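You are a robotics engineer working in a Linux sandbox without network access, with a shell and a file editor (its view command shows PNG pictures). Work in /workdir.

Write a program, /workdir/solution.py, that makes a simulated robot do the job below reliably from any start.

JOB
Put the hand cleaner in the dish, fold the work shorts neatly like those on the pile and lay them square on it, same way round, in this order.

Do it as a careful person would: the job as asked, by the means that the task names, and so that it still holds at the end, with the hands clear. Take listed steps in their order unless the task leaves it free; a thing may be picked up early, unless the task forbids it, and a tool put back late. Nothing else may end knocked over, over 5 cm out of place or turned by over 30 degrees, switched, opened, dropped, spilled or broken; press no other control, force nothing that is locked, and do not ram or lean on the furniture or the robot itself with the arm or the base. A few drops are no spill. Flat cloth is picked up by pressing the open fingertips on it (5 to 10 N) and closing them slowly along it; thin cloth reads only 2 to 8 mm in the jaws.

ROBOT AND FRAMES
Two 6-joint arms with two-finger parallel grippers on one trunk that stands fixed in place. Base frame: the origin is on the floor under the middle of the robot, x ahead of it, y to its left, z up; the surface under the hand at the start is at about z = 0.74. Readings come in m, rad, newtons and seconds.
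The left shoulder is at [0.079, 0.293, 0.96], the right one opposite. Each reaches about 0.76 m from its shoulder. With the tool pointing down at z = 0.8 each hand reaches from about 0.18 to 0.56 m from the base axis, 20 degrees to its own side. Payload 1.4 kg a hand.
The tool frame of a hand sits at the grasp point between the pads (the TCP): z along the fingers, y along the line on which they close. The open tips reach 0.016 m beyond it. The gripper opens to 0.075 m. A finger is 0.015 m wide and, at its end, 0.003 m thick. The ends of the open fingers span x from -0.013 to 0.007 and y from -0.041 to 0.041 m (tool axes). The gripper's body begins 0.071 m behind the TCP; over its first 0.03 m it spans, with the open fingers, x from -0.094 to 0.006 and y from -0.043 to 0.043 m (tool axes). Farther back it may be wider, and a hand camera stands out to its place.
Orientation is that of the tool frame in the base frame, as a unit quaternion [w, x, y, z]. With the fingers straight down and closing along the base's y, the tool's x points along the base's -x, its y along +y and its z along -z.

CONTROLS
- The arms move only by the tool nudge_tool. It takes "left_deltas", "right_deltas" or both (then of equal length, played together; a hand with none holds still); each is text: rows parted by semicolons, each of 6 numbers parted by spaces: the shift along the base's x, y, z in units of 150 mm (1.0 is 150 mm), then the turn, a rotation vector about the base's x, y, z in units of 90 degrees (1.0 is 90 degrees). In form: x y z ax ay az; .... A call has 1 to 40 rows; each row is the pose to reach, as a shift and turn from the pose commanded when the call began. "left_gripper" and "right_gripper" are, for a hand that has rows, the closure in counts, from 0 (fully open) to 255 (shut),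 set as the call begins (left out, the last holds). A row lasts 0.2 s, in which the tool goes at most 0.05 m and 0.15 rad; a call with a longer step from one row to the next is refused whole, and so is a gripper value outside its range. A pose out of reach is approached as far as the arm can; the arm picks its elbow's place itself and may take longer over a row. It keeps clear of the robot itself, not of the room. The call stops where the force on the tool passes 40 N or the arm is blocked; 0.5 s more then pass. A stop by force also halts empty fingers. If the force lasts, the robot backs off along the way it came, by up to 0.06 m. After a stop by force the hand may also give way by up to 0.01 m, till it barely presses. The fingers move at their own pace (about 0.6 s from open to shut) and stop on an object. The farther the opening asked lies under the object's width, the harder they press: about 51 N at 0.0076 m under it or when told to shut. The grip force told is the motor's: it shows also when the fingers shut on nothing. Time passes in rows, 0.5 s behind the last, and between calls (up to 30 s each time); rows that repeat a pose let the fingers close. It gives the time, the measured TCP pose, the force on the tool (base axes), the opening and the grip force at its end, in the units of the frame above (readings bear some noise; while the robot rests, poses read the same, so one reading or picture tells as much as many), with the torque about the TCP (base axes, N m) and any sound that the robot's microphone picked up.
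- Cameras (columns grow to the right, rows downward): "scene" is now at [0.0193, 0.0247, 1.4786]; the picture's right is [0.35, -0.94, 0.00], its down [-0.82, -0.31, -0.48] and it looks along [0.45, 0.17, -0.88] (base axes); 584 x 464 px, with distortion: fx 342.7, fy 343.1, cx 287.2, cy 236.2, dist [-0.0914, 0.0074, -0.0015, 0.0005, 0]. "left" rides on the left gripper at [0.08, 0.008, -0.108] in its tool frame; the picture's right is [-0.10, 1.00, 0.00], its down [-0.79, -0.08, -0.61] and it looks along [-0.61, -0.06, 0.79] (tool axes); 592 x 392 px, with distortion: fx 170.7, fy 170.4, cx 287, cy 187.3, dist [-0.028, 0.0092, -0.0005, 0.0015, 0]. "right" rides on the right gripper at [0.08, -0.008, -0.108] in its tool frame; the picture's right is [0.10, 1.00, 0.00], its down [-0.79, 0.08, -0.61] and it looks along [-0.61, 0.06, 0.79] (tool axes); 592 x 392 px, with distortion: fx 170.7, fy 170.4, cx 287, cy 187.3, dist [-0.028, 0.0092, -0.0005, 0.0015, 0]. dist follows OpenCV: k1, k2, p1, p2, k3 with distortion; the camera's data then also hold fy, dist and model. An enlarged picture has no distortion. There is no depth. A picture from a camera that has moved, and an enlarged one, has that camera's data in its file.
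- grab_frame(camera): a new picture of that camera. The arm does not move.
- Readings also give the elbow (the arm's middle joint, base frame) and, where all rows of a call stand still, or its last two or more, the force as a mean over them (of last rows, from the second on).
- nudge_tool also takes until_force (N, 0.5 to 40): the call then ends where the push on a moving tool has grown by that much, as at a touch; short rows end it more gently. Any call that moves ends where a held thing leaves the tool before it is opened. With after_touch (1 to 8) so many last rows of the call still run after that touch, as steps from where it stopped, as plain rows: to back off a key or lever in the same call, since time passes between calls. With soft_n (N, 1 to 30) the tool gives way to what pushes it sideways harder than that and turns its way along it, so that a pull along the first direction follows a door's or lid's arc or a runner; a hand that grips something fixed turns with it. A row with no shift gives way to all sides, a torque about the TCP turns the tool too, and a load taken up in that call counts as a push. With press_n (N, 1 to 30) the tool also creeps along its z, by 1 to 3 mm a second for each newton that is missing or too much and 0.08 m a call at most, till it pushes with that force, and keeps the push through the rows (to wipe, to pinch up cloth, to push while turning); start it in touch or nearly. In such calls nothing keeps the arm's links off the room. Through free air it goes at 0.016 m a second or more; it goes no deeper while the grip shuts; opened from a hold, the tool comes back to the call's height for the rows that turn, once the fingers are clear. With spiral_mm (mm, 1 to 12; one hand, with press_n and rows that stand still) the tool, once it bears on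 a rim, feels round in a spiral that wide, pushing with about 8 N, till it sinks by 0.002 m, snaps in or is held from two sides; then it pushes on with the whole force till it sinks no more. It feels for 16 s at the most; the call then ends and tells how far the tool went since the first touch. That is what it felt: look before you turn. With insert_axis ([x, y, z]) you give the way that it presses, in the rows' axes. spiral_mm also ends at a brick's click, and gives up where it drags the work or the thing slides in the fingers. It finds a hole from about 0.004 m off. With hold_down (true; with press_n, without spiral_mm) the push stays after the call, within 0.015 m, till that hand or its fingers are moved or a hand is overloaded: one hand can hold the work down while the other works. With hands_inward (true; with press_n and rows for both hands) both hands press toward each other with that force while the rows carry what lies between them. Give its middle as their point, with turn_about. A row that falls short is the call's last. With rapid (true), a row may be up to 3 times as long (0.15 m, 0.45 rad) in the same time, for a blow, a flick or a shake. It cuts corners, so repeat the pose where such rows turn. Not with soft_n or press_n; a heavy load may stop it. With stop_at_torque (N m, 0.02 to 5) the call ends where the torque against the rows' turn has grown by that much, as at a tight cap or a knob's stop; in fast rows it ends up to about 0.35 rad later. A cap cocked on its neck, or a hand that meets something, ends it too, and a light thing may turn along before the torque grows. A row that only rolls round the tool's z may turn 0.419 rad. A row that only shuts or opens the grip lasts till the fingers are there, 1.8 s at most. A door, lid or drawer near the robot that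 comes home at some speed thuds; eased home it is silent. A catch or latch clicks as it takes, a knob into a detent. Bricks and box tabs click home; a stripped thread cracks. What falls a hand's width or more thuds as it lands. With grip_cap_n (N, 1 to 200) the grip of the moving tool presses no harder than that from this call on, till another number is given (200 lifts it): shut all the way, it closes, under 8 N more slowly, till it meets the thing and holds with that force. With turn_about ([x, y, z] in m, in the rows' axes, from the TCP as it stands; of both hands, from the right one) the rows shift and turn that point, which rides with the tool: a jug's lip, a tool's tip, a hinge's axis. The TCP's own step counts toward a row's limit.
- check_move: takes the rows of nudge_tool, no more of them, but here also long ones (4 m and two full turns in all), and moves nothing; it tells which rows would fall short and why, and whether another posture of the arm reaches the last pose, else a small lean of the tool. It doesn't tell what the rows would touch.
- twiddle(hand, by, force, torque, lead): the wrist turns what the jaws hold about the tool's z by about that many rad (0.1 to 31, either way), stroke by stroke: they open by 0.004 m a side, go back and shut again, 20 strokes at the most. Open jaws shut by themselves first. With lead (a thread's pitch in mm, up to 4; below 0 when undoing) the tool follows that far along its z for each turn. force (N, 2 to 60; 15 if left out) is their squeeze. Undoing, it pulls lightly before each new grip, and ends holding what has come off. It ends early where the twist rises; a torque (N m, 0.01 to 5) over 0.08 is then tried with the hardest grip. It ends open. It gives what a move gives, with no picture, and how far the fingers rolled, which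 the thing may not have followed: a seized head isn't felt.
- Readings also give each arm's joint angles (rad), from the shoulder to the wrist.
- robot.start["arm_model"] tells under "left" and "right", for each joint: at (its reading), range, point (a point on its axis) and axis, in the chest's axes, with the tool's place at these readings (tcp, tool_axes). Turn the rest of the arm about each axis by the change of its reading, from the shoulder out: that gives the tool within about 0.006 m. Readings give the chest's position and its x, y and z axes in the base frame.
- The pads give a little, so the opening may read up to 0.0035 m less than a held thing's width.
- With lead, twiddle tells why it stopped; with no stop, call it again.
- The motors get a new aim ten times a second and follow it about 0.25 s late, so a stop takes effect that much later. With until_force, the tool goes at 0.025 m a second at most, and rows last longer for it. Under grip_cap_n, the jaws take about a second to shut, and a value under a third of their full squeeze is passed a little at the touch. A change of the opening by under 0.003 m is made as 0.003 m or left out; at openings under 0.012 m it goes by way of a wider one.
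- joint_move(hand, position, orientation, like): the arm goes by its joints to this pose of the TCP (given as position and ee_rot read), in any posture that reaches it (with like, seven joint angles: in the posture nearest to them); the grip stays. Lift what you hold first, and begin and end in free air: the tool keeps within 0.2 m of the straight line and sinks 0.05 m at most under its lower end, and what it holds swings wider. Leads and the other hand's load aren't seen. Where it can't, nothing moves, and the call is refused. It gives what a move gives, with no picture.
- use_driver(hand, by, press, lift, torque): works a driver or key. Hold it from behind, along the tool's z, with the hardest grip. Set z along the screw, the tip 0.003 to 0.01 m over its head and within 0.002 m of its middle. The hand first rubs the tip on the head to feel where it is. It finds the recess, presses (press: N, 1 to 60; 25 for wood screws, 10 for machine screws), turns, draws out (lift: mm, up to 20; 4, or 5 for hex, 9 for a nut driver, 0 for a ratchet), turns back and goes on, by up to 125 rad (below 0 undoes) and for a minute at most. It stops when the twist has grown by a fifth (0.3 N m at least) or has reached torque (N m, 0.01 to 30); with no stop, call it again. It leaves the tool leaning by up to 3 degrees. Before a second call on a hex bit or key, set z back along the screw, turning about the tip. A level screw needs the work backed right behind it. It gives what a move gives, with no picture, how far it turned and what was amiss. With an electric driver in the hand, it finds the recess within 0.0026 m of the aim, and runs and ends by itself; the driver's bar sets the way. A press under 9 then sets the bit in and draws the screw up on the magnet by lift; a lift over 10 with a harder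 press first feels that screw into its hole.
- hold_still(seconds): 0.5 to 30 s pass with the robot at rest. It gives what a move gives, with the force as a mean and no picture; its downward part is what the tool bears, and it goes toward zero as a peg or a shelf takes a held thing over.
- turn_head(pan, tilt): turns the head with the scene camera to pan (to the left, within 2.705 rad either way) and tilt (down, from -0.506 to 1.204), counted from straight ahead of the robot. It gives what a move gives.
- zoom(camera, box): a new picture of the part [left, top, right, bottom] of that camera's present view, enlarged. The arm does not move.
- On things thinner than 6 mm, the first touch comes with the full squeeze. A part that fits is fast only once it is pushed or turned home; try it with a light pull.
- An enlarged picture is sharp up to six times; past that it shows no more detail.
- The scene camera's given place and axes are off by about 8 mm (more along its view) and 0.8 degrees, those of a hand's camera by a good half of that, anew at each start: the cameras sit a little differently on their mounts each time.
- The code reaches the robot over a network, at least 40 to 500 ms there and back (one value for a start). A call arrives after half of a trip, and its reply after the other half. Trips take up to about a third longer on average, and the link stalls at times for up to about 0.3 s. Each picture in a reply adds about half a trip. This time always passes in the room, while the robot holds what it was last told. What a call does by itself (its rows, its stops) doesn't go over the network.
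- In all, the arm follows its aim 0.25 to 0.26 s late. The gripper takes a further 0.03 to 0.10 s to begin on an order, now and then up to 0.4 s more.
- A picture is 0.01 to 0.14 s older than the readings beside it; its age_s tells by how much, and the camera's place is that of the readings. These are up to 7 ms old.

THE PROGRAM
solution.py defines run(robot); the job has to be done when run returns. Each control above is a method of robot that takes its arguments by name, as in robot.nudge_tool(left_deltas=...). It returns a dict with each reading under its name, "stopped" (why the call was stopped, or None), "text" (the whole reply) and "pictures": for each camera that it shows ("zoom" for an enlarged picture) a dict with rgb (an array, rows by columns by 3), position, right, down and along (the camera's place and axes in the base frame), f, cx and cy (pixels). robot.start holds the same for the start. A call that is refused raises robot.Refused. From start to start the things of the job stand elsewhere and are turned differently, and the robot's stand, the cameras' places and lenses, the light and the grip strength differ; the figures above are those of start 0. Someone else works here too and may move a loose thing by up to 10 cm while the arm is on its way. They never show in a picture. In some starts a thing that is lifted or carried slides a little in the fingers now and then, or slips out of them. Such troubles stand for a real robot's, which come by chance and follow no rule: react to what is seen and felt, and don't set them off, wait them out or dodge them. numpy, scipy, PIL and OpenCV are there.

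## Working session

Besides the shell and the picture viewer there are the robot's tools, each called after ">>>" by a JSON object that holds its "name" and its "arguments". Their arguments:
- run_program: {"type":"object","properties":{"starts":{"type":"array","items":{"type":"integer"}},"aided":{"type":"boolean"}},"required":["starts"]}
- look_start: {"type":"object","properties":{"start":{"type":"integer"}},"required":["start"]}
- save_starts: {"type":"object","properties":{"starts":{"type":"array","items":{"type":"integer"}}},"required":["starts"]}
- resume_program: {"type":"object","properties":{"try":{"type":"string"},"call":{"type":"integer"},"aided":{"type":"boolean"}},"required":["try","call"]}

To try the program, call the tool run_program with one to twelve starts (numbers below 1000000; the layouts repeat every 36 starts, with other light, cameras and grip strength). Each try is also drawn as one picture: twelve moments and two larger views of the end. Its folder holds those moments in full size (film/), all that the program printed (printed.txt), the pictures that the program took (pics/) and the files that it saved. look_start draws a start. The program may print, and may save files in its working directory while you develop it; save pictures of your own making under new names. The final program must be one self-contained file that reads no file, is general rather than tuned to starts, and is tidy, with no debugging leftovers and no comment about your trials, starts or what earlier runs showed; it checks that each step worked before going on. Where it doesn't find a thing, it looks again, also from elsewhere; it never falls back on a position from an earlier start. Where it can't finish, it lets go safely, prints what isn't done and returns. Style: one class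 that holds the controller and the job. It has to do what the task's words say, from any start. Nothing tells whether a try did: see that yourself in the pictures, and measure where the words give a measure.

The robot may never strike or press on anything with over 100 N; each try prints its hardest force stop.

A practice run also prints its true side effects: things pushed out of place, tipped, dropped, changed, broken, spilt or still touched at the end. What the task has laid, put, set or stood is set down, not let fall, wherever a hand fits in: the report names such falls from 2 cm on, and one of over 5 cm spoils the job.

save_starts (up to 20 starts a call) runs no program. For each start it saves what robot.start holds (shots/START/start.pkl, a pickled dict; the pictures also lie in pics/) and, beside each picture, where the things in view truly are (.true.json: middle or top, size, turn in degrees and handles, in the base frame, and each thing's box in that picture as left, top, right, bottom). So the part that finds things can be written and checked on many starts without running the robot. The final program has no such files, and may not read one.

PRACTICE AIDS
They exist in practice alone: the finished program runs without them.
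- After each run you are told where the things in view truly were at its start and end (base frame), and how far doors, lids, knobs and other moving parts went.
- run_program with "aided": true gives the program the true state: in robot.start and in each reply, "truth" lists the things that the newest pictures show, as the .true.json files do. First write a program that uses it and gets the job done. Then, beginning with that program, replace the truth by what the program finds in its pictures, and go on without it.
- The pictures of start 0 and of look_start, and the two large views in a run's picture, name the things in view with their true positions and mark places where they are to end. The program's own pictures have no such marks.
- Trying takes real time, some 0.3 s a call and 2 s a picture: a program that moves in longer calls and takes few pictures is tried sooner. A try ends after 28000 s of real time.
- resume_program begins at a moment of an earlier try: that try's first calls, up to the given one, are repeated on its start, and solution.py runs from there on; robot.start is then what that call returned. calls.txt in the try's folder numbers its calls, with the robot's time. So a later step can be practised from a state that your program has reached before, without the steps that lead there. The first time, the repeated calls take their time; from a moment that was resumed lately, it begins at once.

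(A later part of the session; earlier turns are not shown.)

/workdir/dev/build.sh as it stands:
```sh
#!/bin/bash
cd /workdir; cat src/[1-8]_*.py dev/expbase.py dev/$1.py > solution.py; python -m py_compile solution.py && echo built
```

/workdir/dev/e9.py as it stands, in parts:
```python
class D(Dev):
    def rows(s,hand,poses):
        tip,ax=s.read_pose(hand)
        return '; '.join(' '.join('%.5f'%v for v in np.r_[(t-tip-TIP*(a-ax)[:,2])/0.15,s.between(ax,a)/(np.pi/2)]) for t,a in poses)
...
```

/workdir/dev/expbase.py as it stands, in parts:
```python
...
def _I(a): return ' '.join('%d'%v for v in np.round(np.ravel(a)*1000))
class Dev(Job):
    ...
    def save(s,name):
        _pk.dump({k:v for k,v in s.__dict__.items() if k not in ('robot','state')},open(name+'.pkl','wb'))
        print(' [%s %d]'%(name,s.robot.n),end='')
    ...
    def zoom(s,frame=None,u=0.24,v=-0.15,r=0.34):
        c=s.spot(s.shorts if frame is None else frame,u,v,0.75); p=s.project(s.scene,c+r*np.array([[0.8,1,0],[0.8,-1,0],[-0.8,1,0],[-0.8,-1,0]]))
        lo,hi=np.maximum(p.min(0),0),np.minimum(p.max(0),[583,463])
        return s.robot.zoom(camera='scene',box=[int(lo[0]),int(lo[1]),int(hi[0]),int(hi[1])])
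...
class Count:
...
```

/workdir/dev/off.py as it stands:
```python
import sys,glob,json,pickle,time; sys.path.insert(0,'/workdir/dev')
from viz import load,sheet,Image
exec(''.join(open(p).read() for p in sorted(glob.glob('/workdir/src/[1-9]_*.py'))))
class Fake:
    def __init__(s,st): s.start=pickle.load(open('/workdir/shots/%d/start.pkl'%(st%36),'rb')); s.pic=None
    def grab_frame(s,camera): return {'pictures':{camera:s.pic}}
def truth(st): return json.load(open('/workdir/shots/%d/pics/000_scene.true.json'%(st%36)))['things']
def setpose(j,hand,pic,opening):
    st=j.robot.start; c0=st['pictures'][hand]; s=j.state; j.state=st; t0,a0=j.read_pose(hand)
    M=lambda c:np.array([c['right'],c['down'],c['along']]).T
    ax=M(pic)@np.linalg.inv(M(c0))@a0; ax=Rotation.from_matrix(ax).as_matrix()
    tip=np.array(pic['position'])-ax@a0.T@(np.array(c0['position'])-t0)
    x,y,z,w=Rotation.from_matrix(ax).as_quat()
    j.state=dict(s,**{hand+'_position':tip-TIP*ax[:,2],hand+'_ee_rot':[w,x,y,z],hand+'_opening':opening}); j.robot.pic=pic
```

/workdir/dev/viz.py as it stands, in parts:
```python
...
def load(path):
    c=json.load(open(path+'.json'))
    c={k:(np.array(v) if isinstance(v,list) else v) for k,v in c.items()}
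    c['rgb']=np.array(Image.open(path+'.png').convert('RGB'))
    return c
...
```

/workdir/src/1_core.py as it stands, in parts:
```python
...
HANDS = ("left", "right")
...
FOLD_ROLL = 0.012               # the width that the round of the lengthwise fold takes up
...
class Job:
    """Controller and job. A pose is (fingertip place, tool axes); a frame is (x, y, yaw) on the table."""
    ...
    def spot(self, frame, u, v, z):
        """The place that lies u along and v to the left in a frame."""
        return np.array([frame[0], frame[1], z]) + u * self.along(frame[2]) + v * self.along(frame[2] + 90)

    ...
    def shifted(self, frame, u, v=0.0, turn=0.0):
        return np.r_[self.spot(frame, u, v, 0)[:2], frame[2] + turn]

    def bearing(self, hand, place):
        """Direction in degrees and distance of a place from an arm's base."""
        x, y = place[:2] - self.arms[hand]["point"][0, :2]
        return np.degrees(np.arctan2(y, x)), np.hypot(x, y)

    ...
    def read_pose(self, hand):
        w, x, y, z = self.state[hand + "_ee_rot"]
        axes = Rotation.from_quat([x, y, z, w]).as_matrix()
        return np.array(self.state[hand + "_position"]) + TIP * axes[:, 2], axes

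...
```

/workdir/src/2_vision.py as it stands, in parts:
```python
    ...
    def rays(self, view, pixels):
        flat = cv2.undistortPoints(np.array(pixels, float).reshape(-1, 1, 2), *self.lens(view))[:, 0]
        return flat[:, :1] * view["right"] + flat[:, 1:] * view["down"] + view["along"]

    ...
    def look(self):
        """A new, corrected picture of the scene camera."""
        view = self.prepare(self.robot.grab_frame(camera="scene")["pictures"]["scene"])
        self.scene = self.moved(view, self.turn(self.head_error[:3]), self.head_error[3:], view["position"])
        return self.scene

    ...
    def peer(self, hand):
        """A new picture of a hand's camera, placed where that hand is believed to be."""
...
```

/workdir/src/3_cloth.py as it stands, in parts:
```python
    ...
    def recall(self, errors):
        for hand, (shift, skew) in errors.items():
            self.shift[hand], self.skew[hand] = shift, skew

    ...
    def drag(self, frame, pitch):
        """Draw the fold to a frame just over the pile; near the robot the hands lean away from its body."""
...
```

View /workdir/pics/a.png

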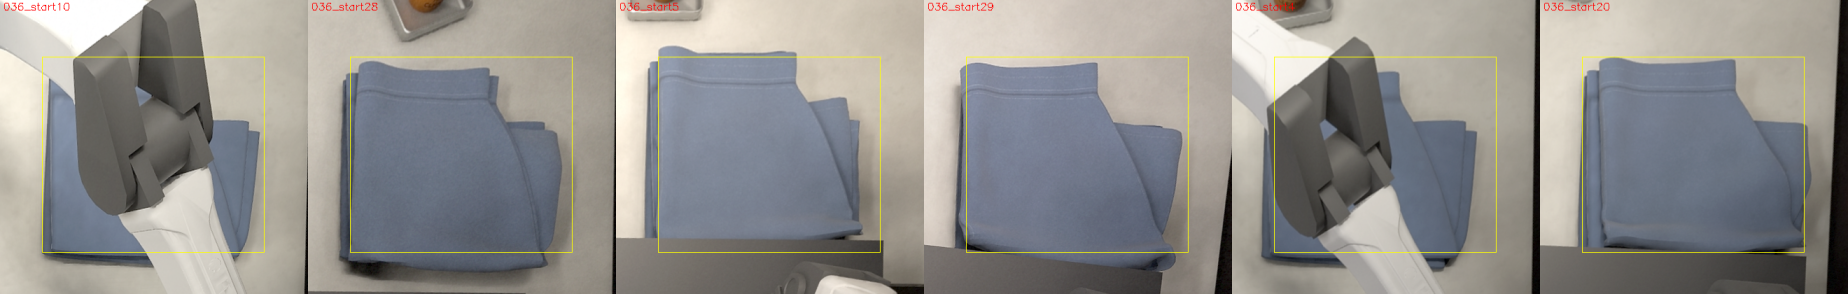

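View /workdir/runs/036_start5/film.png

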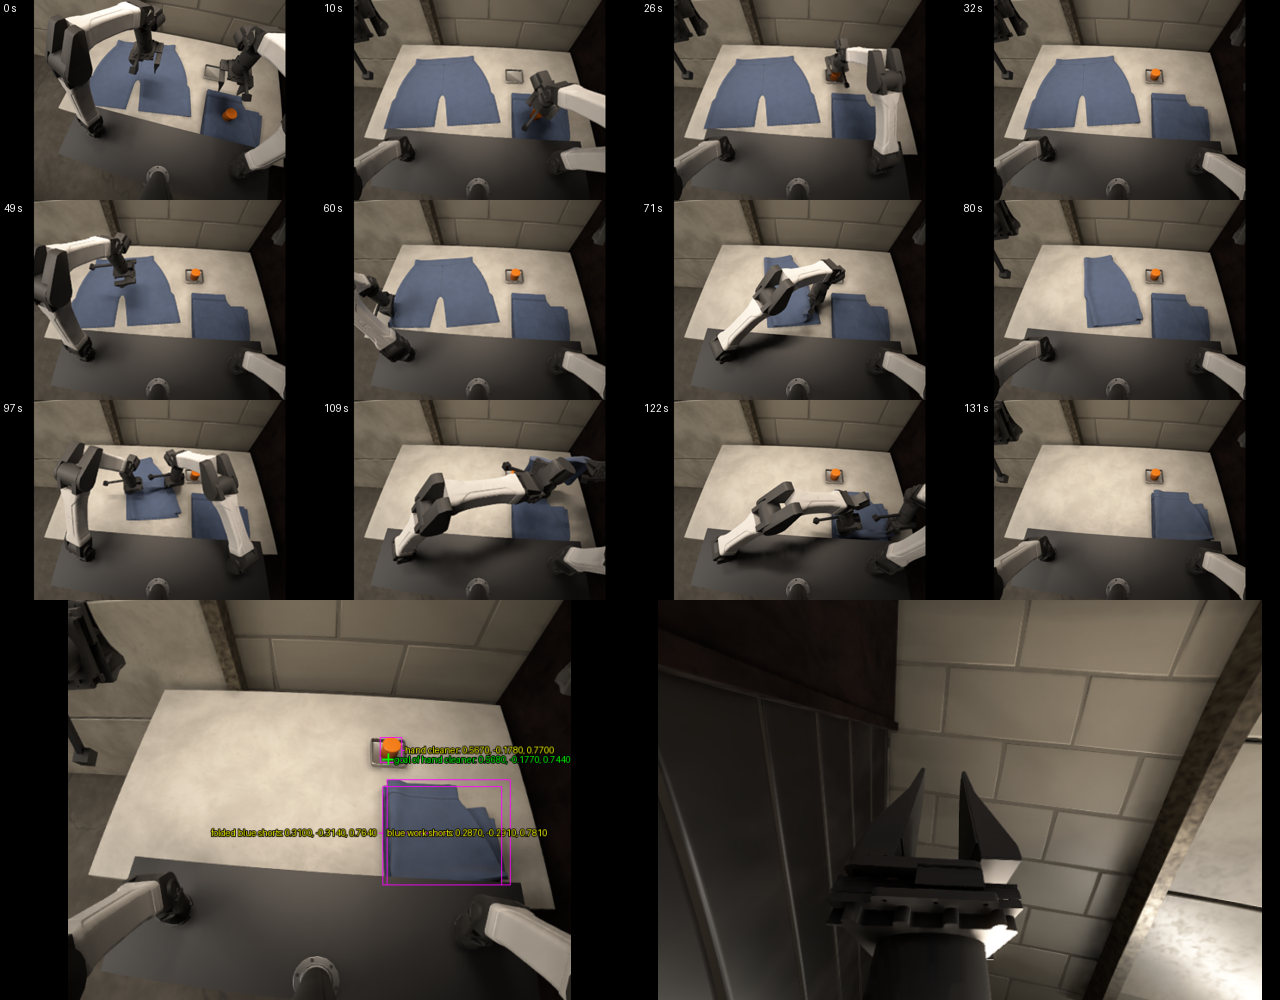

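```bash
cd /workdir; python - <<'E'
from PIL import Image
import numpy as np
d='runs/036_start5/pics/'
ims=[Image.open(d+f).convert('RGB') for f in ('038_left.png','039_right.png','006_right.png','109_zoom.png')]
ims=[Image.fromarray((255*(np.array(i)/255.)**0.55).astype('uint8')).resize((888,588)) for i in ims]
W=Image.new('RGB',(1776,1176))
for k,i in enumerate(ims): W.paste(i,(888*(k%2),588*(k//2)))
W.save('pics/a.png')
E
cat runs/036_start5/calls.txt | tail -9
```

```text
84 121.3 s nudge_tool
85 122.1 s nudge_tool
86 122.1 s grab_frame
87 123.0 s nudge_tool
88 124.2 s nudge_tool
89 125.5 s nudge_tool
90 127.5 s nudge_tool
91 130.9 s nudge_tool
92 131.0 s zoom
```

View /workdir/pics/a.png

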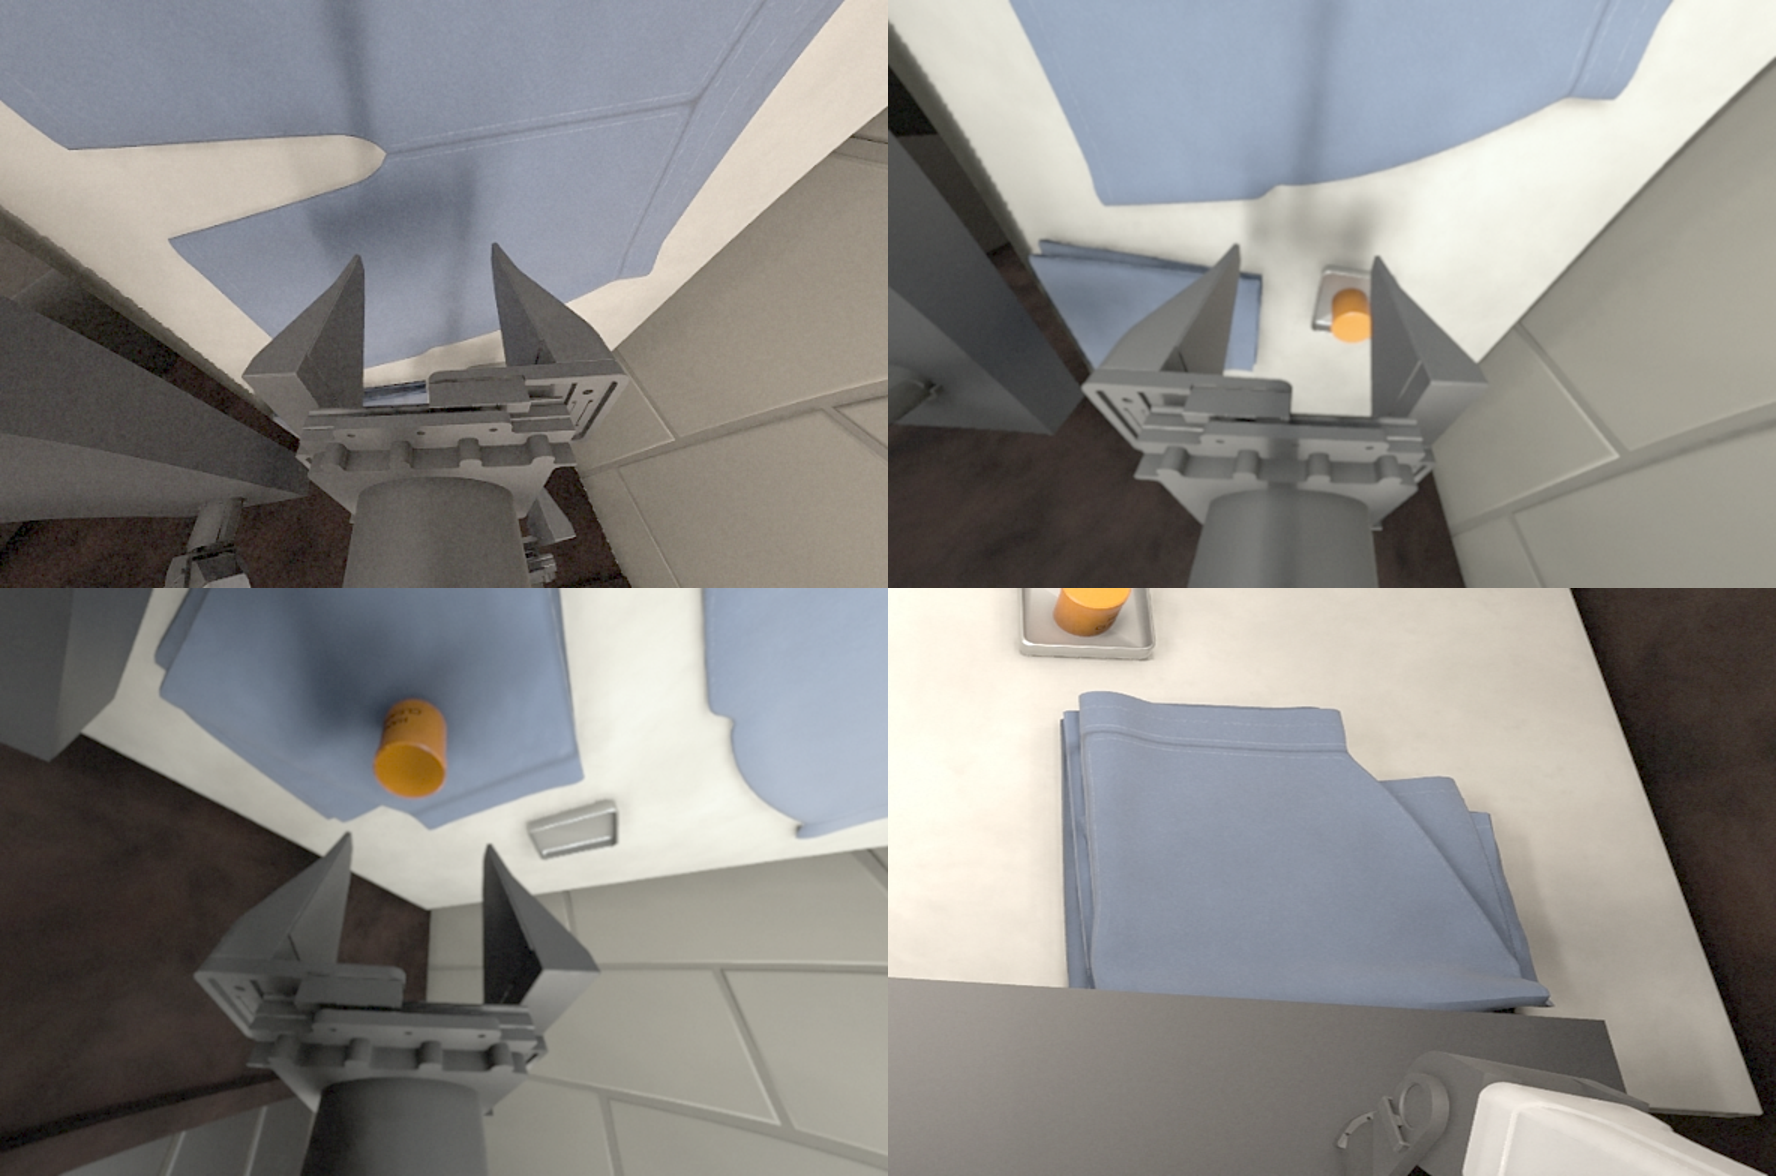

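```bash
cd /workdir/dev; cat > t13.py <<'E'
from off import *
j=Job(Fake(5))
def L(name,pts,sc):
    c=load('/workdir/runs/036_start5/pics/'+name); c={k:np.array(v) if isinstance(v,list) else v for k,v in c.items()}
    r=j.rays(c,np.array(pts)/sc); 
    for x in r:
        print(name,c['position'].round(3),'z at x=0.12,0.14,0.16,0.18:',[round(c['position'][2]+x[2]/x[0]*(X-c['position'][0]),3) for X in (0.12,0.14,0.16,0.18)],'y',round(c['position'][1]+x[1]/x[0]*(0.15-c['position'][0]),3))
L('039_right',[(10,50),(100,225),(195,398)],1.5); print()
L('039_right',[(5,245),(90,345),(166,432)],1.5); print()
L('038_left',[(5,300),(150,385),(290,460)],1.5); print()
L('038_left',[(5,435),(150,468),(300,497)],1.5); print()
L('031_scene',[(150,290),(300,297),(450,307)],1)
E
python t13.py; cd ..; python - <<'E'
from PIL import Image
import numpy as np
d='runs/036_start5/pics/'
a=Image.open(d+'039_right.png').convert('RGB').crop((0,0,200,330)).resize((600,990),Image.BICUBIC)
b=Image.open(d+'031_scene.png').convert('RGB').resize((1168,928),Image.BICUBIC)
W=Image.new('RGB',(1768,990)); W.paste(a,(0,0)); W.paste(b,(600,0)); W=Image.fromarray((255*(np.array(W)/255.)**0.5).astype('uint8')); W.save('pics/a.png')
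E
```

```text
039_right [0.481 0.047 1.02 ] z at x=0.12,0.14,0.16,0.18: [np.float64(0.738), np.float64(0.754), np.float64(0.769), np.float64(0.785)] y 0.027
039_right [0.481 0.047 1.02 ] z at x=0.12,0.14,0.16,0.18: [np.float64(0.756), np.float64(0.771), np.float64(0.785), np.float64(0.8)] y -0.109
039_right [0.481 0.047 1.02 ] z at x=0.12,0.14,0.16,0.18: [np.float64(0.773), np.float64(0.787), np.float64(0.801), np.float64(0.814)] y -0.413

039_right [0.481 0.047 1.02 ] z at x=0.12,0.14,0.16,0.18: [np.float64(0.824), np.float64(0.835), np.float64(0.846), np.float64(0.857)] y -0.101
039_right [0.481 0.047 1.02 ] z at x=0.12,0.14,0.16,0.18: [np.float64(0.83), np.float64(0.84), np.float64(0.851), np.float64(0.861)] y -0.219
039_right [0.481 0.047 1.02 ] z at x=0.12,0.14,0.16,0.18: [np.float64(0.833), np.float64(0.843), np.float64(0.854), np.float64(0.864)] y -0.411

038_left [0.427 0.31  0.934] z at x=0.12,0.14,0.16,0.18: [np.float64(0.784), np.float64(0.794), np.float64(0.804), np.float64(0.814)] y 0.199
038_left [0.427 0.31  0.934] z at x=0.12,0.14,0.16,0.18: [np.float64(0.793), np.float64(0.802), np.float64(0.812), np.float64(0.821)] y 0.081
038_left [0.427 0.31  0.934] z at x=0.12,0.14,0.16,0.18: [np.float64(0.799), np.float64(0.808), np.float64(0.817), np.float64(0.826)] y -0.23

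038_left [0.427 0.31  0.934] z at x=0.12,0.14,0.16,0.18: [np.float64(0.855), np.float64(0.86), np.float64(0.865), np.float64(0.87)] y 0.14
038_left [0.427 0.31  0.934] z at x=0.12,0.14,0.16,0.18: [np.float64(0.858), np.float64(0.863), np.float64(0.868), np.float64(0.873)] y 0.032
038_left [0.427 0.31  0.934] z at x=0.12,0.14,0.16,0.18: [np.float64(0.851), np.float64(0.856), np.float64(0.861), np.float64(0.867)] y -0.303

031_scene [0.022 0.006 1.477] z at x=0.12,0.14,0.16,0.18: [np.float64(1.128), np.float64(1.058), np.float64(0.987), np.float64(0.916)] y 0.214
031_scene [0.022 0.006 1.477] z at x=0.12,0.14,0.16,0.18: [np.float64(1.151), np.float64(1.085), np.float64(1.018), np.float64(0.952)] y -0.001
031_scene [0.022 0.006 1.477] z at x=0.12,0.14,0.16,0.18: [np.float64(1.153), np.float64(1.087), np.float64(1.021), np.float64(0.955)] y -0.198
```

View /workdir/pics/a.png

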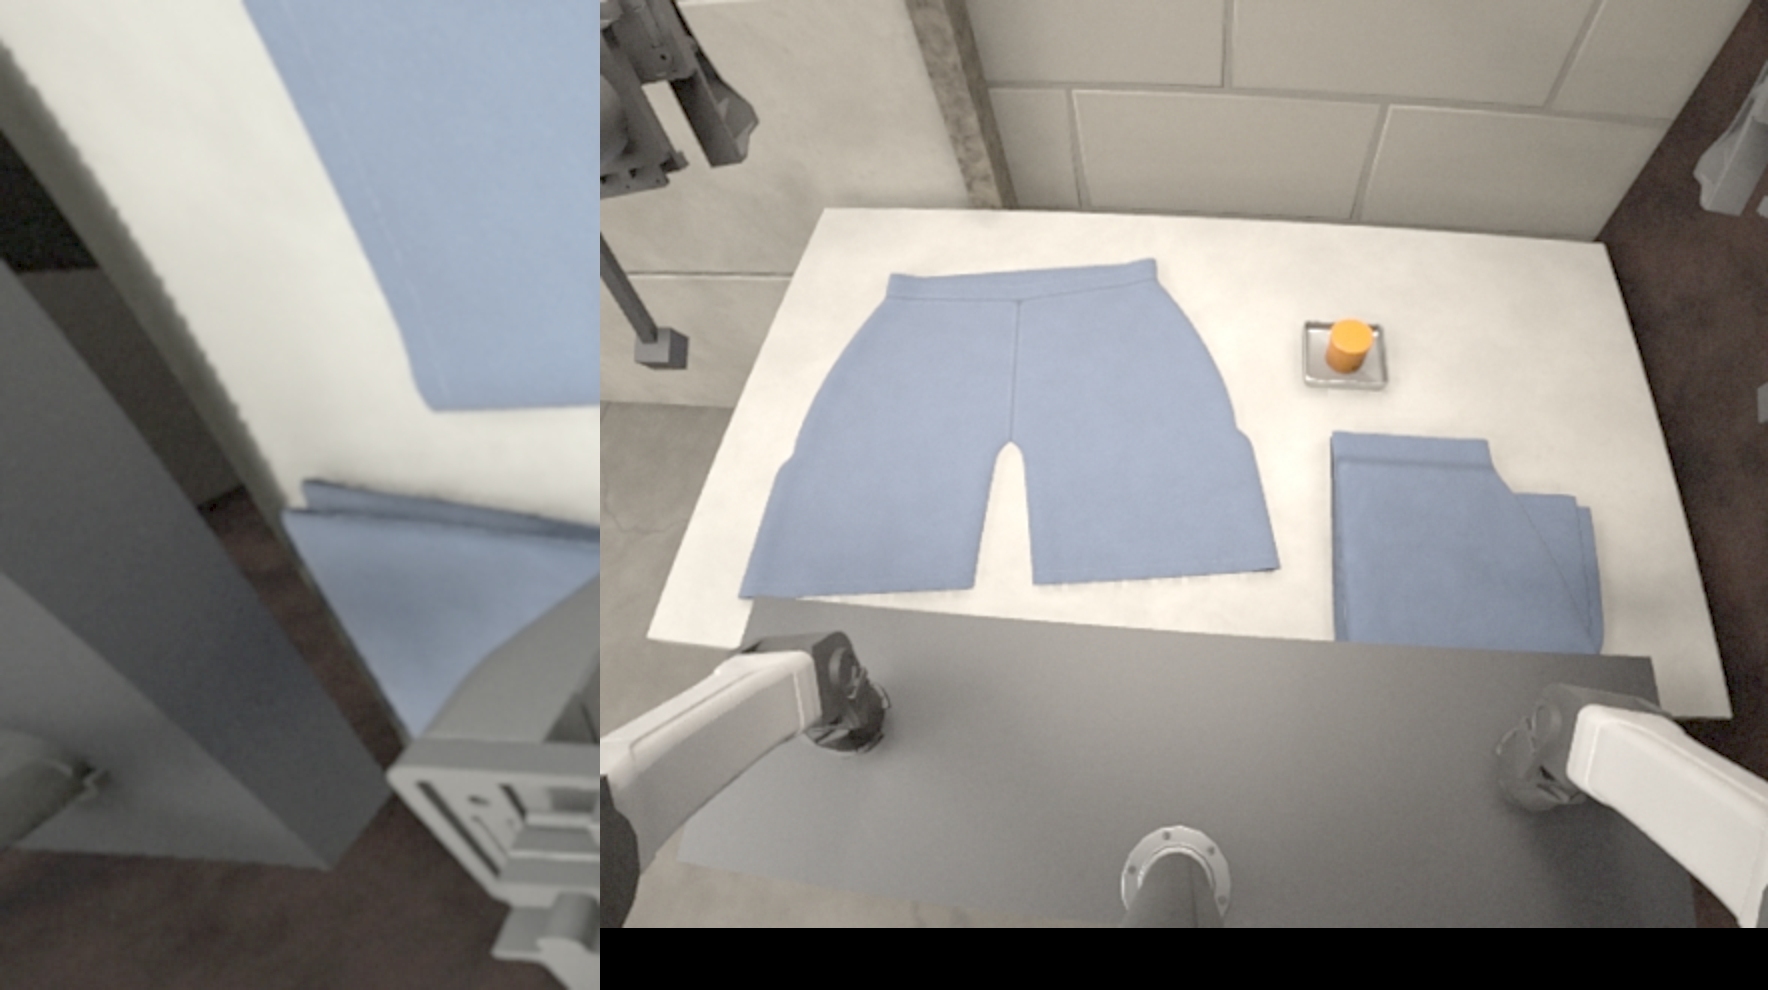

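```bash
cd /workdir/dev; cat > t13.py <<'E'
from off import *
j=Job(Fake(5)); j.__dict__.update({k:v for k,v in pickle.load(open('/workdir/runs/036_start5/half.pkl','rb')).items()}); j.robot=Fake(5)
def view(name,hand):
    c=load('/workdir/runs/036_start5/pics/'+name)
    if hand is None:
        j.robot.pic=c; return j.look()
    setpose(j,hand,c,0.075); j.recall(j.across); return j.peer(hand)
def L(c,pts,sc):
    for x in j.rays(c,np.array(pts)/sc):
        print('z at x=0.14,0.15,0.16,0.17:',np.array([c['position'][2]+x[2]/x[0]*(X-c['position'][0]) for X in (0.14,0.15,0.16,0.17)]).round(3),'y',round(c['position'][1]+x[1]/x[0]*(0.15-c['position'][0]),3))
    print()
c=view('039_right','right'); L(c,[(3,268),(200,512),(388,790)],3); L(c,[(3,577),(330,867)],3)
c=view('038_left','left'); L(c,[(5,300),(150,385),(290,460)],1.5); L(c,[(5,435),(150,468),(300,497)],1.5)
L(view('031_scene',None),[(155,598),(735,641),(1050,657)],2)
E
python t13.py
```

```text
z at x=0.14,0.15,0.16,0.17: [0.771 0.778 0.785 0.792] y -0.039
z at x=0.14,0.15,0.16,0.17: [0.768 0.775 0.782 0.789] y -0.158
z at x=0.14,0.15,0.16,0.17: [0.774 0.781 0.788 0.795] y -0.454

z at x=0.14,0.15,0.16,0.17: [0.841 0.846 0.851 0.856] y -0.147
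z at x=0.14,0.15,0.16,0.17: [0.84  0.845 0.85  0.855] y -0.455

z at x=0.14,0.15,0.16,0.17: [0.779 0.784 0.79  0.796] y 0.177
z at x=0.14,0.15,0.16,0.17: [0.787 0.792 0.798 0.803] y 0.044
z at x=0.14,0.15,0.16,0.17: [0.792 0.797 0.803 0.808] y -0.363

z at x=0.14,0.15,0.16,0.17: [0.85  0.853 0.856 0.859] y 0.116
z at x=0.14,0.15,0.16,0.17: [0.855 0.858 0.861 0.864] y -0.009
z at x=0.14,0.15,0.16,0.17: [0.853 0.856 0.859 0.862] y -0.462

z at x=0.14,0.15,0.16,0.17: [0.954 0.91  0.866 0.822] y 0.402
z at x=0.14,0.15,0.16,0.17: [0.983 0.941 0.9   0.859] y -0.107
z at x=0.14,0.15,0.16,0.17: [0.987 0.946 0.905 0.864] y -0.365
```

```bash
cd /workdir; ls runs/036_start20/pics | grep scene.png; ls runs/036_start29/pics | grep scene.png;  ls runs/036_start20/film; grep -n "^ *!" runs/036_start20/printed.txt | head -3 | cut -c1-200; python - <<'E'
from PIL import Image
import numpy as np,glob
fs=sorted(glob.glob('runs/036_start20/pics/*scene.png'))[-4:-2]+sorted(glob.glob('runs/036_start29/pics/*scene.png'))[-2:]
W=Image.new('RGB',(1800,1200))
for k,f in enumerate(fs):
    a=Image.open(f).convert('RGB').crop((284,150,584,350)).resize((900,600),Image.BICUBIC); W.paste(a,(900*(k%2),600*(k//2)))
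W=Image.fromarray((255*(np.array(W)/255.)**0.5).astype('uint8')); W.save('pics/a.png')
E
```

```text
000_scene.png
003_scene.png
038_scene.png
051_scene.png
062_scene.png
065_scene.png
071_scene.png
075_scene.png
105_scene.png
109_scene.png
113_scene.png
117_scene.png
000_scene.png
003_scene.png
044_scene.png
057_scene.png
069_scene.png
075_scene.png
079_scene.png
110_scene.png
116_scene.png
00_0s.png
01_16s.png
02_32s.png
03_43s.png
04_63s.png
05_80s.png
06_84s.png
07_98s.png
08_113s.png
09_134s.png
10_144s.png
11_163s.png
5: ! 92 left hand out of reach, approached as far as the arm can: row 1 (row 1: the arm would meet the robot's body; short by 0.
6: ! 93 left hand out of reach, approached as far as the arm can: row 1 (row 1: the arm would meet the robot's body; short by 0.
8: ! 96 left hand out of reach, approached as far as the arm can: row 1 (row 1: the arm would meet the robot's body; short by 0.
```

View /workdir/pics/a.png

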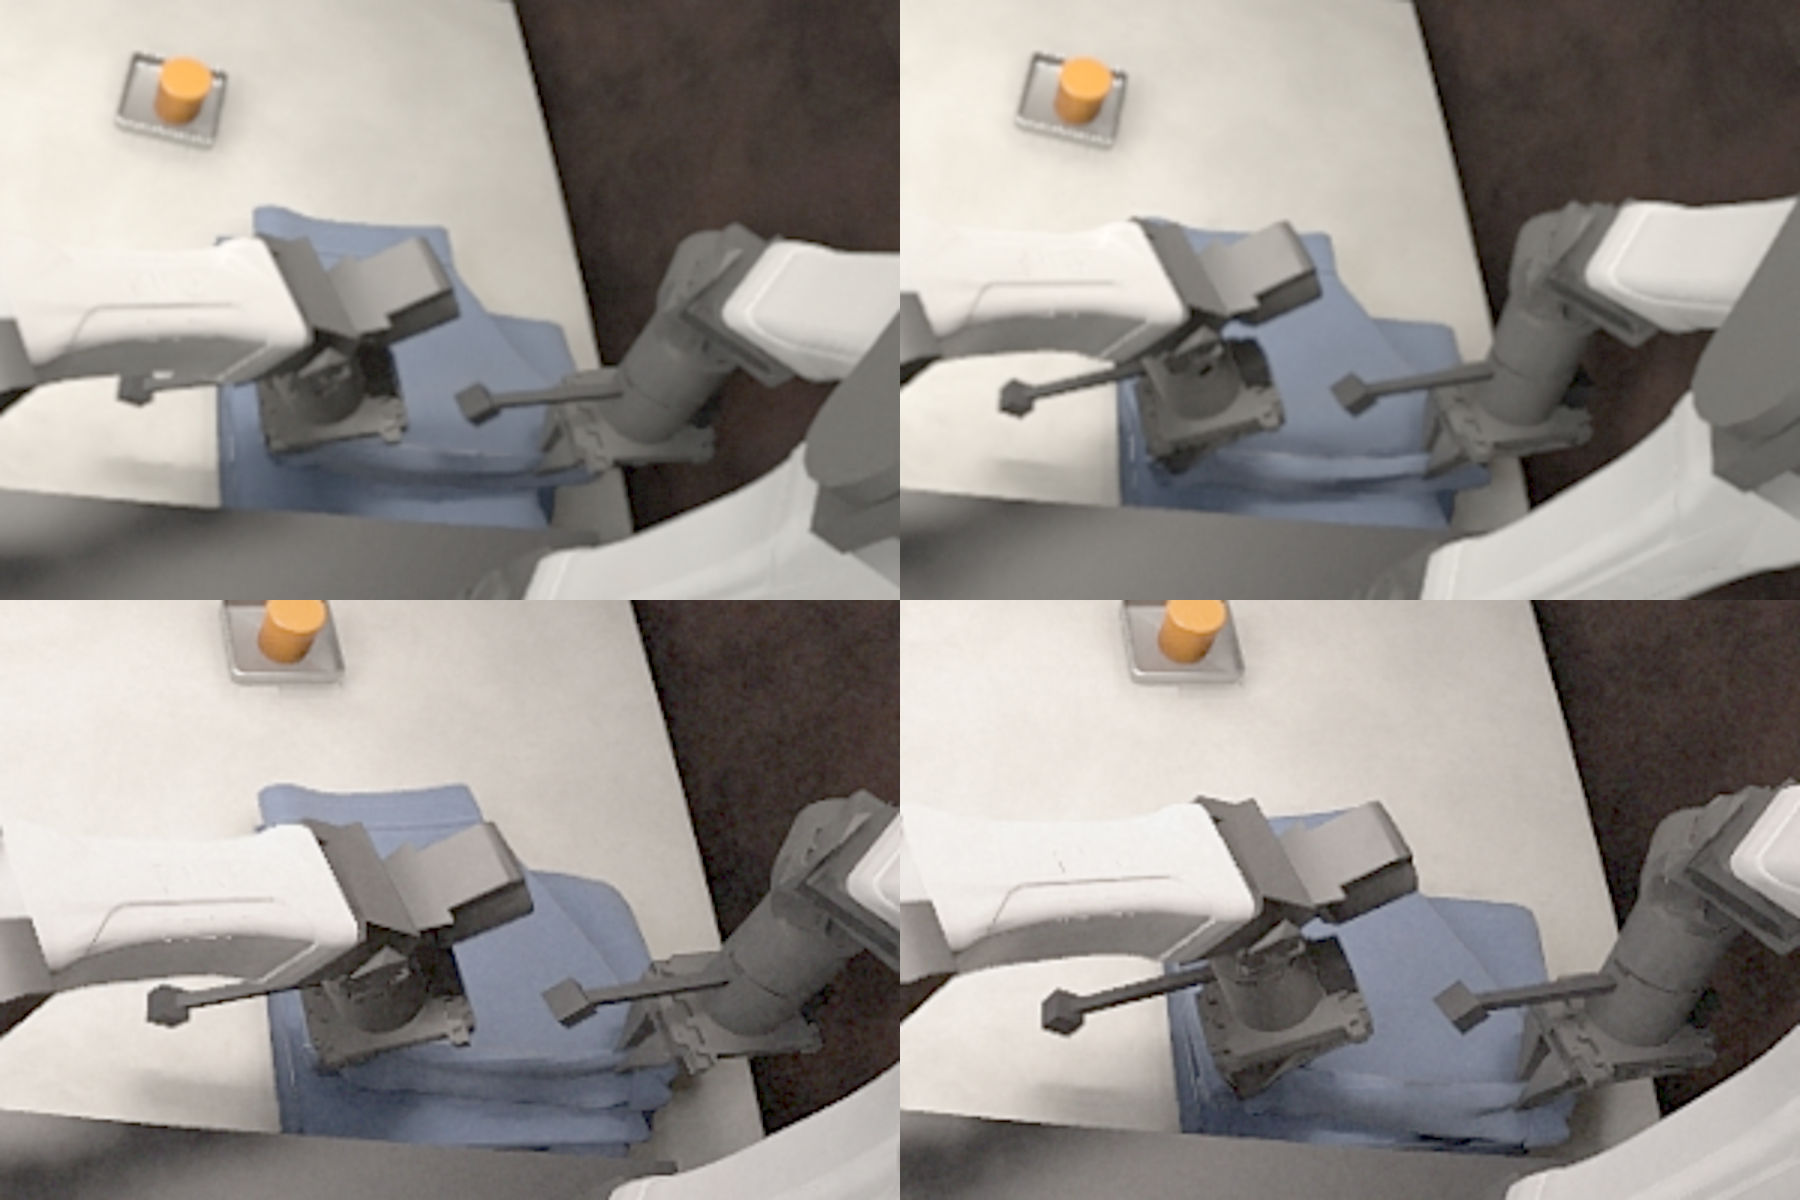

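```bash
cd /workdir; cat > dev/e8.py <<'E'
class D(Dev):
    def show(s,tag):
        for h in HANDS:
            t,a=s.read_pose(h); e=Rotation.from_matrix(a@np.diag([-1.,1,-1])).as_euler('ZXY',degrees=True)
            print(tag,h[0],_I(t),'h%.0f l%.0f p%.0f'%(e[0],e[1],-e[2]),s.state[h+'_ft_force'],s.state[h+'_joint angles'],end=' | ')
        print()
    def send(s,rows,*a,**k):
        print('  ->',{h:(_I(r[-1][0]),len(r)) for h,r in rows.items()})
        Dev.send(s,rows,*a,**k); s.show('')
        if s.state['stopped']: print(s.state['text'])
def run(robot):
    s=D(Count(robot),load='/workdir/runs/036_start20/draped.pkl'); s.show('start')
    for h in HANDS: print(s.shift[h],Rotation.from_matrix(s.skew[h]).as_rotvec()*57.3)
    target = s.shifted(s.pile, 0, FOLD_ROLL - s.crease - 0.012)
    reach = s.bearing("left", s.spot(target, 0.05, s.grips["left"][1], 0))[1]
    pitch = np.interp(reach, [0.46, 0.6], [15, 36]); print(pitch,s.grips)
    s.drag(s.shifted(target,0.058),pitch); s.peer('left'); s.peer('right')
    s.drag(s.shifted(target,0.035),pitch)
E
dev/build.sh e8
```

```text
built
```

>>> {"name": "resume_program", "arguments": {"try": "036_start20", "call": 80}}

```text
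start 20: the program ran to its end; ended at 141 s after 10 calls; force stops 0; side effects: work shorts is still touched; picture: runs/037_start20/film.png
truly, at the start (base frame, m): hand cleaner middle [0.306, -0.284, 0.798], turned -89.0 degrees; dish top [0.612, -0.126, 0.744], turned -100.0 degrees; blue work shorts middle [0.418, 0.24, 0.743], its own corners (two of the hem, then the upper outer ends) [[0.164, 0.544, 0.746], [0.197, -0.089, 0.746], [0.67, 0.054, 0.747], [0.649, 0.447, 0.751]], the middle of its top edge [0.66, 0.252, 0.742], 100% lying open; folded blue shorts middle [0.311, -0.328, 0.764], turned -88.0 degrees; folded blue shorts middle [0.291, -0.331, 0.748], turned -91.0 degrees; dish middle [0.612, -0.126, 0.75], turned -100.0 degrees
truly, at the end (base frame, m): hand cleaner middle [0.609, -0.132, 0.77], turned -20.0 degrees; dish top [0.612, -0.126, 0.744], turned -100.0 degrees; blue work shorts middle [0.296, -0.323, 0.784], its own corners (two of the hem, then the upper outer ends) [[0.289, -0.456, 0.773], [0.37, -0.49, 0.773], [0.453, -0.373, 0.775], [0.451, -0.371, 0.79]], the middle of its top edge [0.444, -0.182, 0.787], 27% lying open; folded blue shorts middle [0.291, -0.331, 0.748], turned -91.0 degrees; folded blue shorts middle [0.31, -0.328, 0.764], turned -88.0 degrees; dish middle [0.612, -0.126, 0.75], turned -100.0 degrees
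8, -0.04, 0.06]
right_opening: 0.0061
right_grip_force: 26.0
right_joint angles: [-0.546, 0.19, 0.0, 2.337, 0.74, 1.819, 0.88]
right_elbow: [0.12, -0.336, 1.2188]
left joints allow a turn about the tool's z of: [1.222, -2.443]
right joints allow a turn about the tool's z of: [1.047, -3.142]
chest position: [0.0001, 0.0001, 0.96]
chest axes: [[1.0, 0.0001, 0.0], [-0.0001, 1.0, 0.0], [0.0, 0.0, 1.0]]
head pan, tilt: [0.082, 1.101]
stops so far: 1
stopped in row 5 (left hand): the arm was blocked; the commanded pose is now the measured one
  -> {'left': ('217 -212 809', 3), 'right': ('228 -429 800', 3)}
 l 224 -230 810 h-90 l-9 p33 [4.3, -11.7, -1.8] [1.182, 0.902, 0.0, 1.21, 0.52, 1.232, -0.26] |  r 221 -419 799 h-86 l-17 p9 [-0.6, 4.8, 0.6] [-0.541, 0.209, 0.0, 2.325, 0.763, 1.869, 0.965] | 
  -> {'left': ('217 -212 809', 1), 'right': ('228 -429 800', 1)}
 l 218 -227 814 h-89 l-9 p33 [5.2, -15.2, -2.1] [1.19, 0.881, 0.0, 1.23, 0.524, 1.244, -0.229] |  r 219 -419 799 h-87 l-18 p9 [-4.6, 8.0, 2.3] [-0.543, 0.215, 0.0, 2.321, 0.771, 1.873, 0.974] | 
  -> {'left': ('217 -212 809', 1), 'right': ('228 -429 800', 1)}
 l 217 -225 812 h-89 l-9 p33 [2.6, -12.3, -2.9] [1.19, 0.88, 0.0, 1.239, 0.522, 1.244, -0.23] |  r 219 -420 800 h-87 l-18 p9 [-3.1, 10.3, 0.3] [-0.545, 0.215, 0.0, 2.321, 0.771, 1.876, 0.972] | 
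  -> {'left': ('217 -212 809', 1), 'right': ('228 -429 800', 1)}
 l 218 -224 812 h-89 l-9 p32 [1.7, -12.1, -3.1] [1.19, 0.878, 0.0, 1.239, 0.527, 1.248, -0.23] |  r 220 -421 800 h-87 l-17 p9 [-5.5, 11.7, 1.7] [-0.545, 0.215, 0.0, 2.32, 0.768, 1.876, 0.972] | 
  -> {'left': ('194 -212 796', 3), 'right': ('205 -429 796', 3)}
 l 207 -222 808 h-91 l-18 p32 [-0.7, -11.2, -0.7] [1.157, 0.934, 0.0, 1.173, 0.595, 1.094, -0.232] |  r 217 -420 799 h-85 l-24 p8 [-4.2, 11.6, 3.5] [-0.52, 0.319, 0.0, 2.232, 0.866, 1.913, 0.991] | 
  -> {'left': ('194 -212 808', 1), 'right': ('205 -429 799', 1)}
 l 200 -223 808 h-90 l-21 p32 [1.9, -14.2, -1.0] [1.159, 0.946, 0.0, 1.159, 0.609, 1.063, -0.197] |  r 212 -422 798 h-87 l-26 p9 [-1.1, 14.4, 7.6] [-0.511, 0.342, 0.0, 2.224, 0.888, 1.948, 1.025] | 
  -> {'left': ('194 -212 808', 1), 'right': ('205 -429 799', 1)}
 ! 10 left hand out of reach, approached as far as the arm can: row 1 (row 1: the arm would meet the robot's body; short by 0.
 l 199 -223 807 h-90 l-21 p32 [-0.2, -11.7, 0.4] [1.159, 0.946, 0.0, 1.162, 0.602, 1.059, -0.192] |  r 209 -423 798 h-87 l-27 p9 [2.3, 16.0, 7.9] [-0.511, 0.344, 0.0, 2.225, 0.892, 1.957, 1.025] |
```

```bash
cd /workdir; python - <<'E'
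from PIL import Image
import numpy as np,glob
W=Image.new('RGB',(1800,1000))
for k,s in enumerate((5,10,4,20,29,28)):
    f=sorted(glob.glob('runs/036_start%d/pics/*zoom.png'%s))[0]; a=Image.open(f).convert('RGB'); a.thumbnail((600,500)); W.paste(a,(600*(k%3),500*(k//3)))
W=Image.fromarray((255*(np.array(W)/255.)**0.7).astype('uint8')); W.save('pics/a.png')
E
```

```text
(no output)
```

View /workdir/pics/a.png

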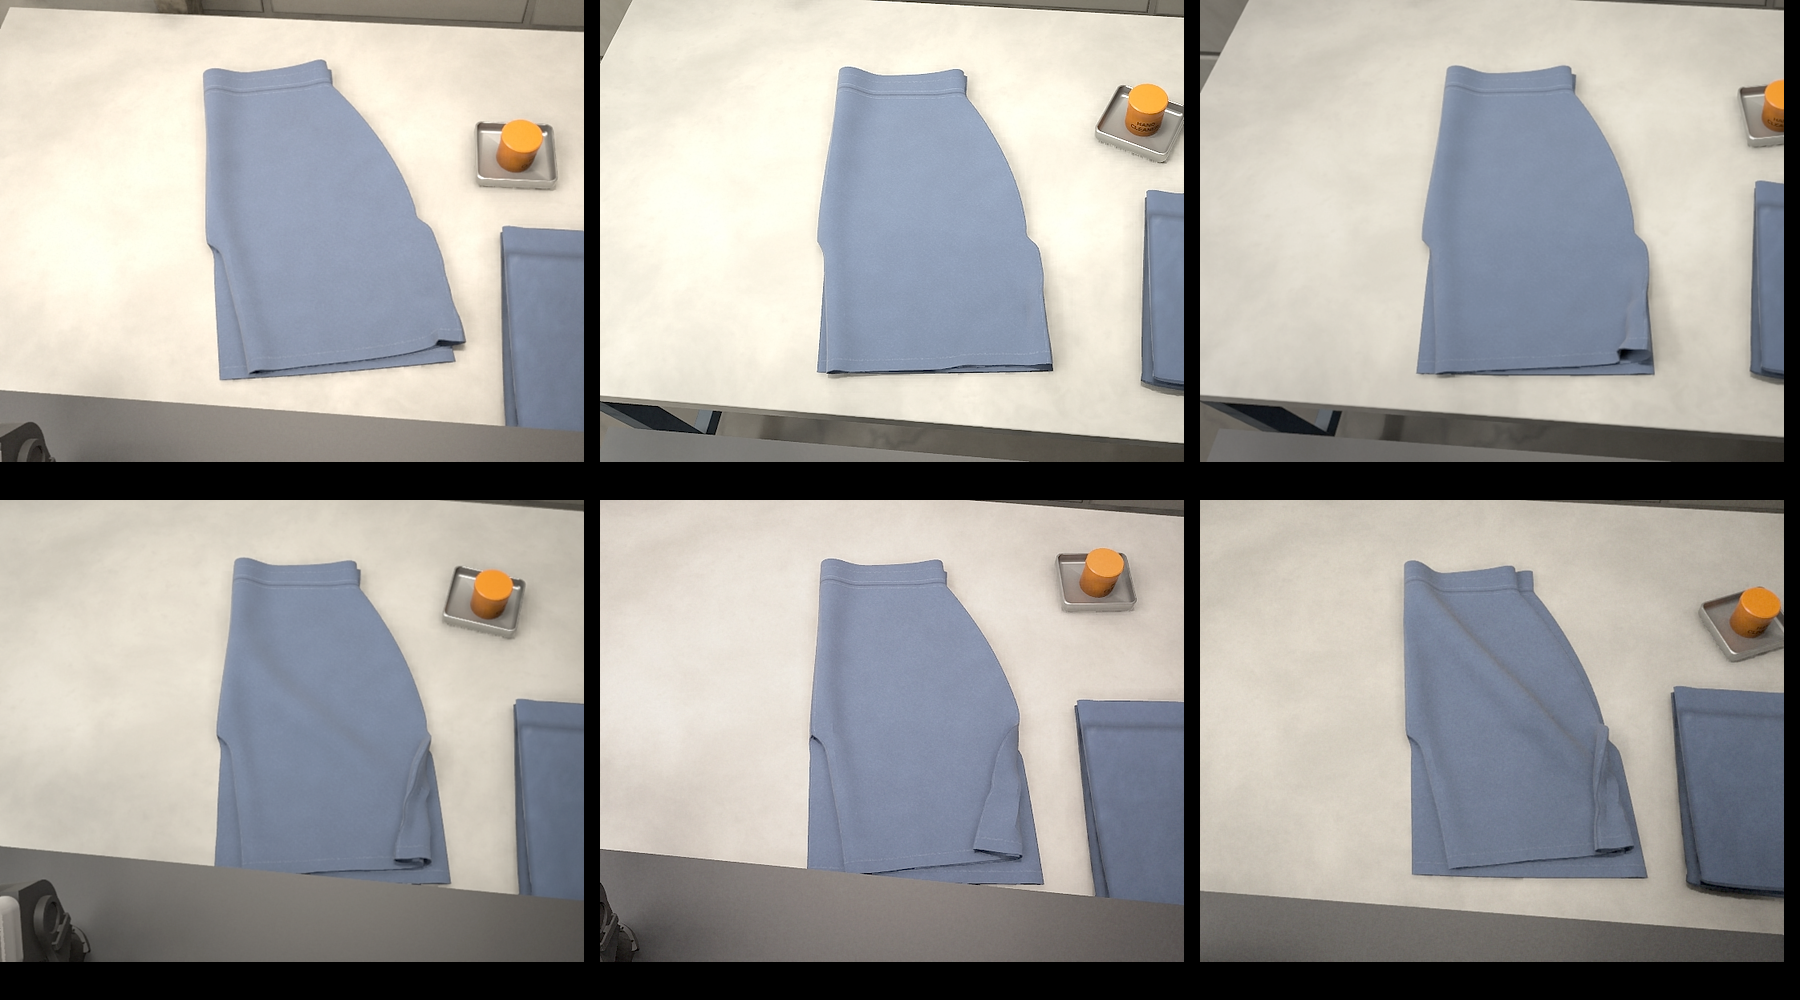

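```bash
cd /workdir; for d in runs/030_*; do echo $d $(grep -o "HALF.*" $d/printed.txt | cut -c1-110); grep -o "RESULT.*" $d/printed.txt; done; python - <<'E'
from PIL import Image
import numpy as np,glob
W=Image.new('RGB',(1800,1000))
for k,s in enumerate(('030_start0','030_start25','030_start32','036_start20','036_start29','036_start28')):
    f=sorted(glob.glob('runs/%s/pics/*zoom.png'%s))[-1]; a=Image.open(f).convert('RGB'); a.thumbnail((600,500)); W.paste(a,(600*(k%3),500*(k//3)))
W=Image.fromarray((255*(np.array(W)/255.)**0.7).astype('uint8')); W.save('pics/a.png')
E
```

```text
runs/030_start0 HALF hem 19 11 waist 2 33 top 0.769 slid -25 -1 -0.1 seen yaw err 0.7; crease 5 16 saved half 56
RESULT hems 140 -312 / 175 -322 waists 259 -173 / 268 -211 neck 272 -12 top 0.808
runs/030_start10 HALF hem 3 37 waist -11 16 top 0.771 slid -19 -9 2.0 seen yaw err -0.2; crease 13 13 saved half 53
RESULT hems 158 -297 / 146 -2 waists 274 -225 / 297 5 neck 282 -35 top 0.807
runs/030_start17 HALF hem 13 81 waist -5 36 top 0.778 slid -25 5 0.0 seen yaw err 0.8; crease 1 18 saved half 54
RESULT hems 151 -237 / 215 -274 waists 267 -155 / 270 -195 neck 254 4 top 0.805
runs/030_start25 HALF hem 13 22 waist 2 34 top 0.769 slid -28 3 1.0 seen yaw err 0.2; crease 13 24 saved half 86
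RESULT hems 198 -292 / 218 -299 waists 264 -185 / 269 -218 neck 272 -19 top 0.801
runs/030_start32 HALF hem 18 5 waist 1 29 top 0.766 slid -30 -12 1.0 seen yaw err 0.4; crease 5 16 saved half 53
RESULT hems 150 -303 / 204 -299 waists 270 -190 / 271 -223 neck 276 -24 top 0.812
runs/030_start5 HALF hem 9 36 waist -7 23 top 0.767 slid -18 -7 0.8 seen yaw err 0.7; crease 9 14 saved half 52
RESULT hems 142 -310 / 150 -340 waists 247 -210 / 258 -243 neck 283 -47 top 0.818
```

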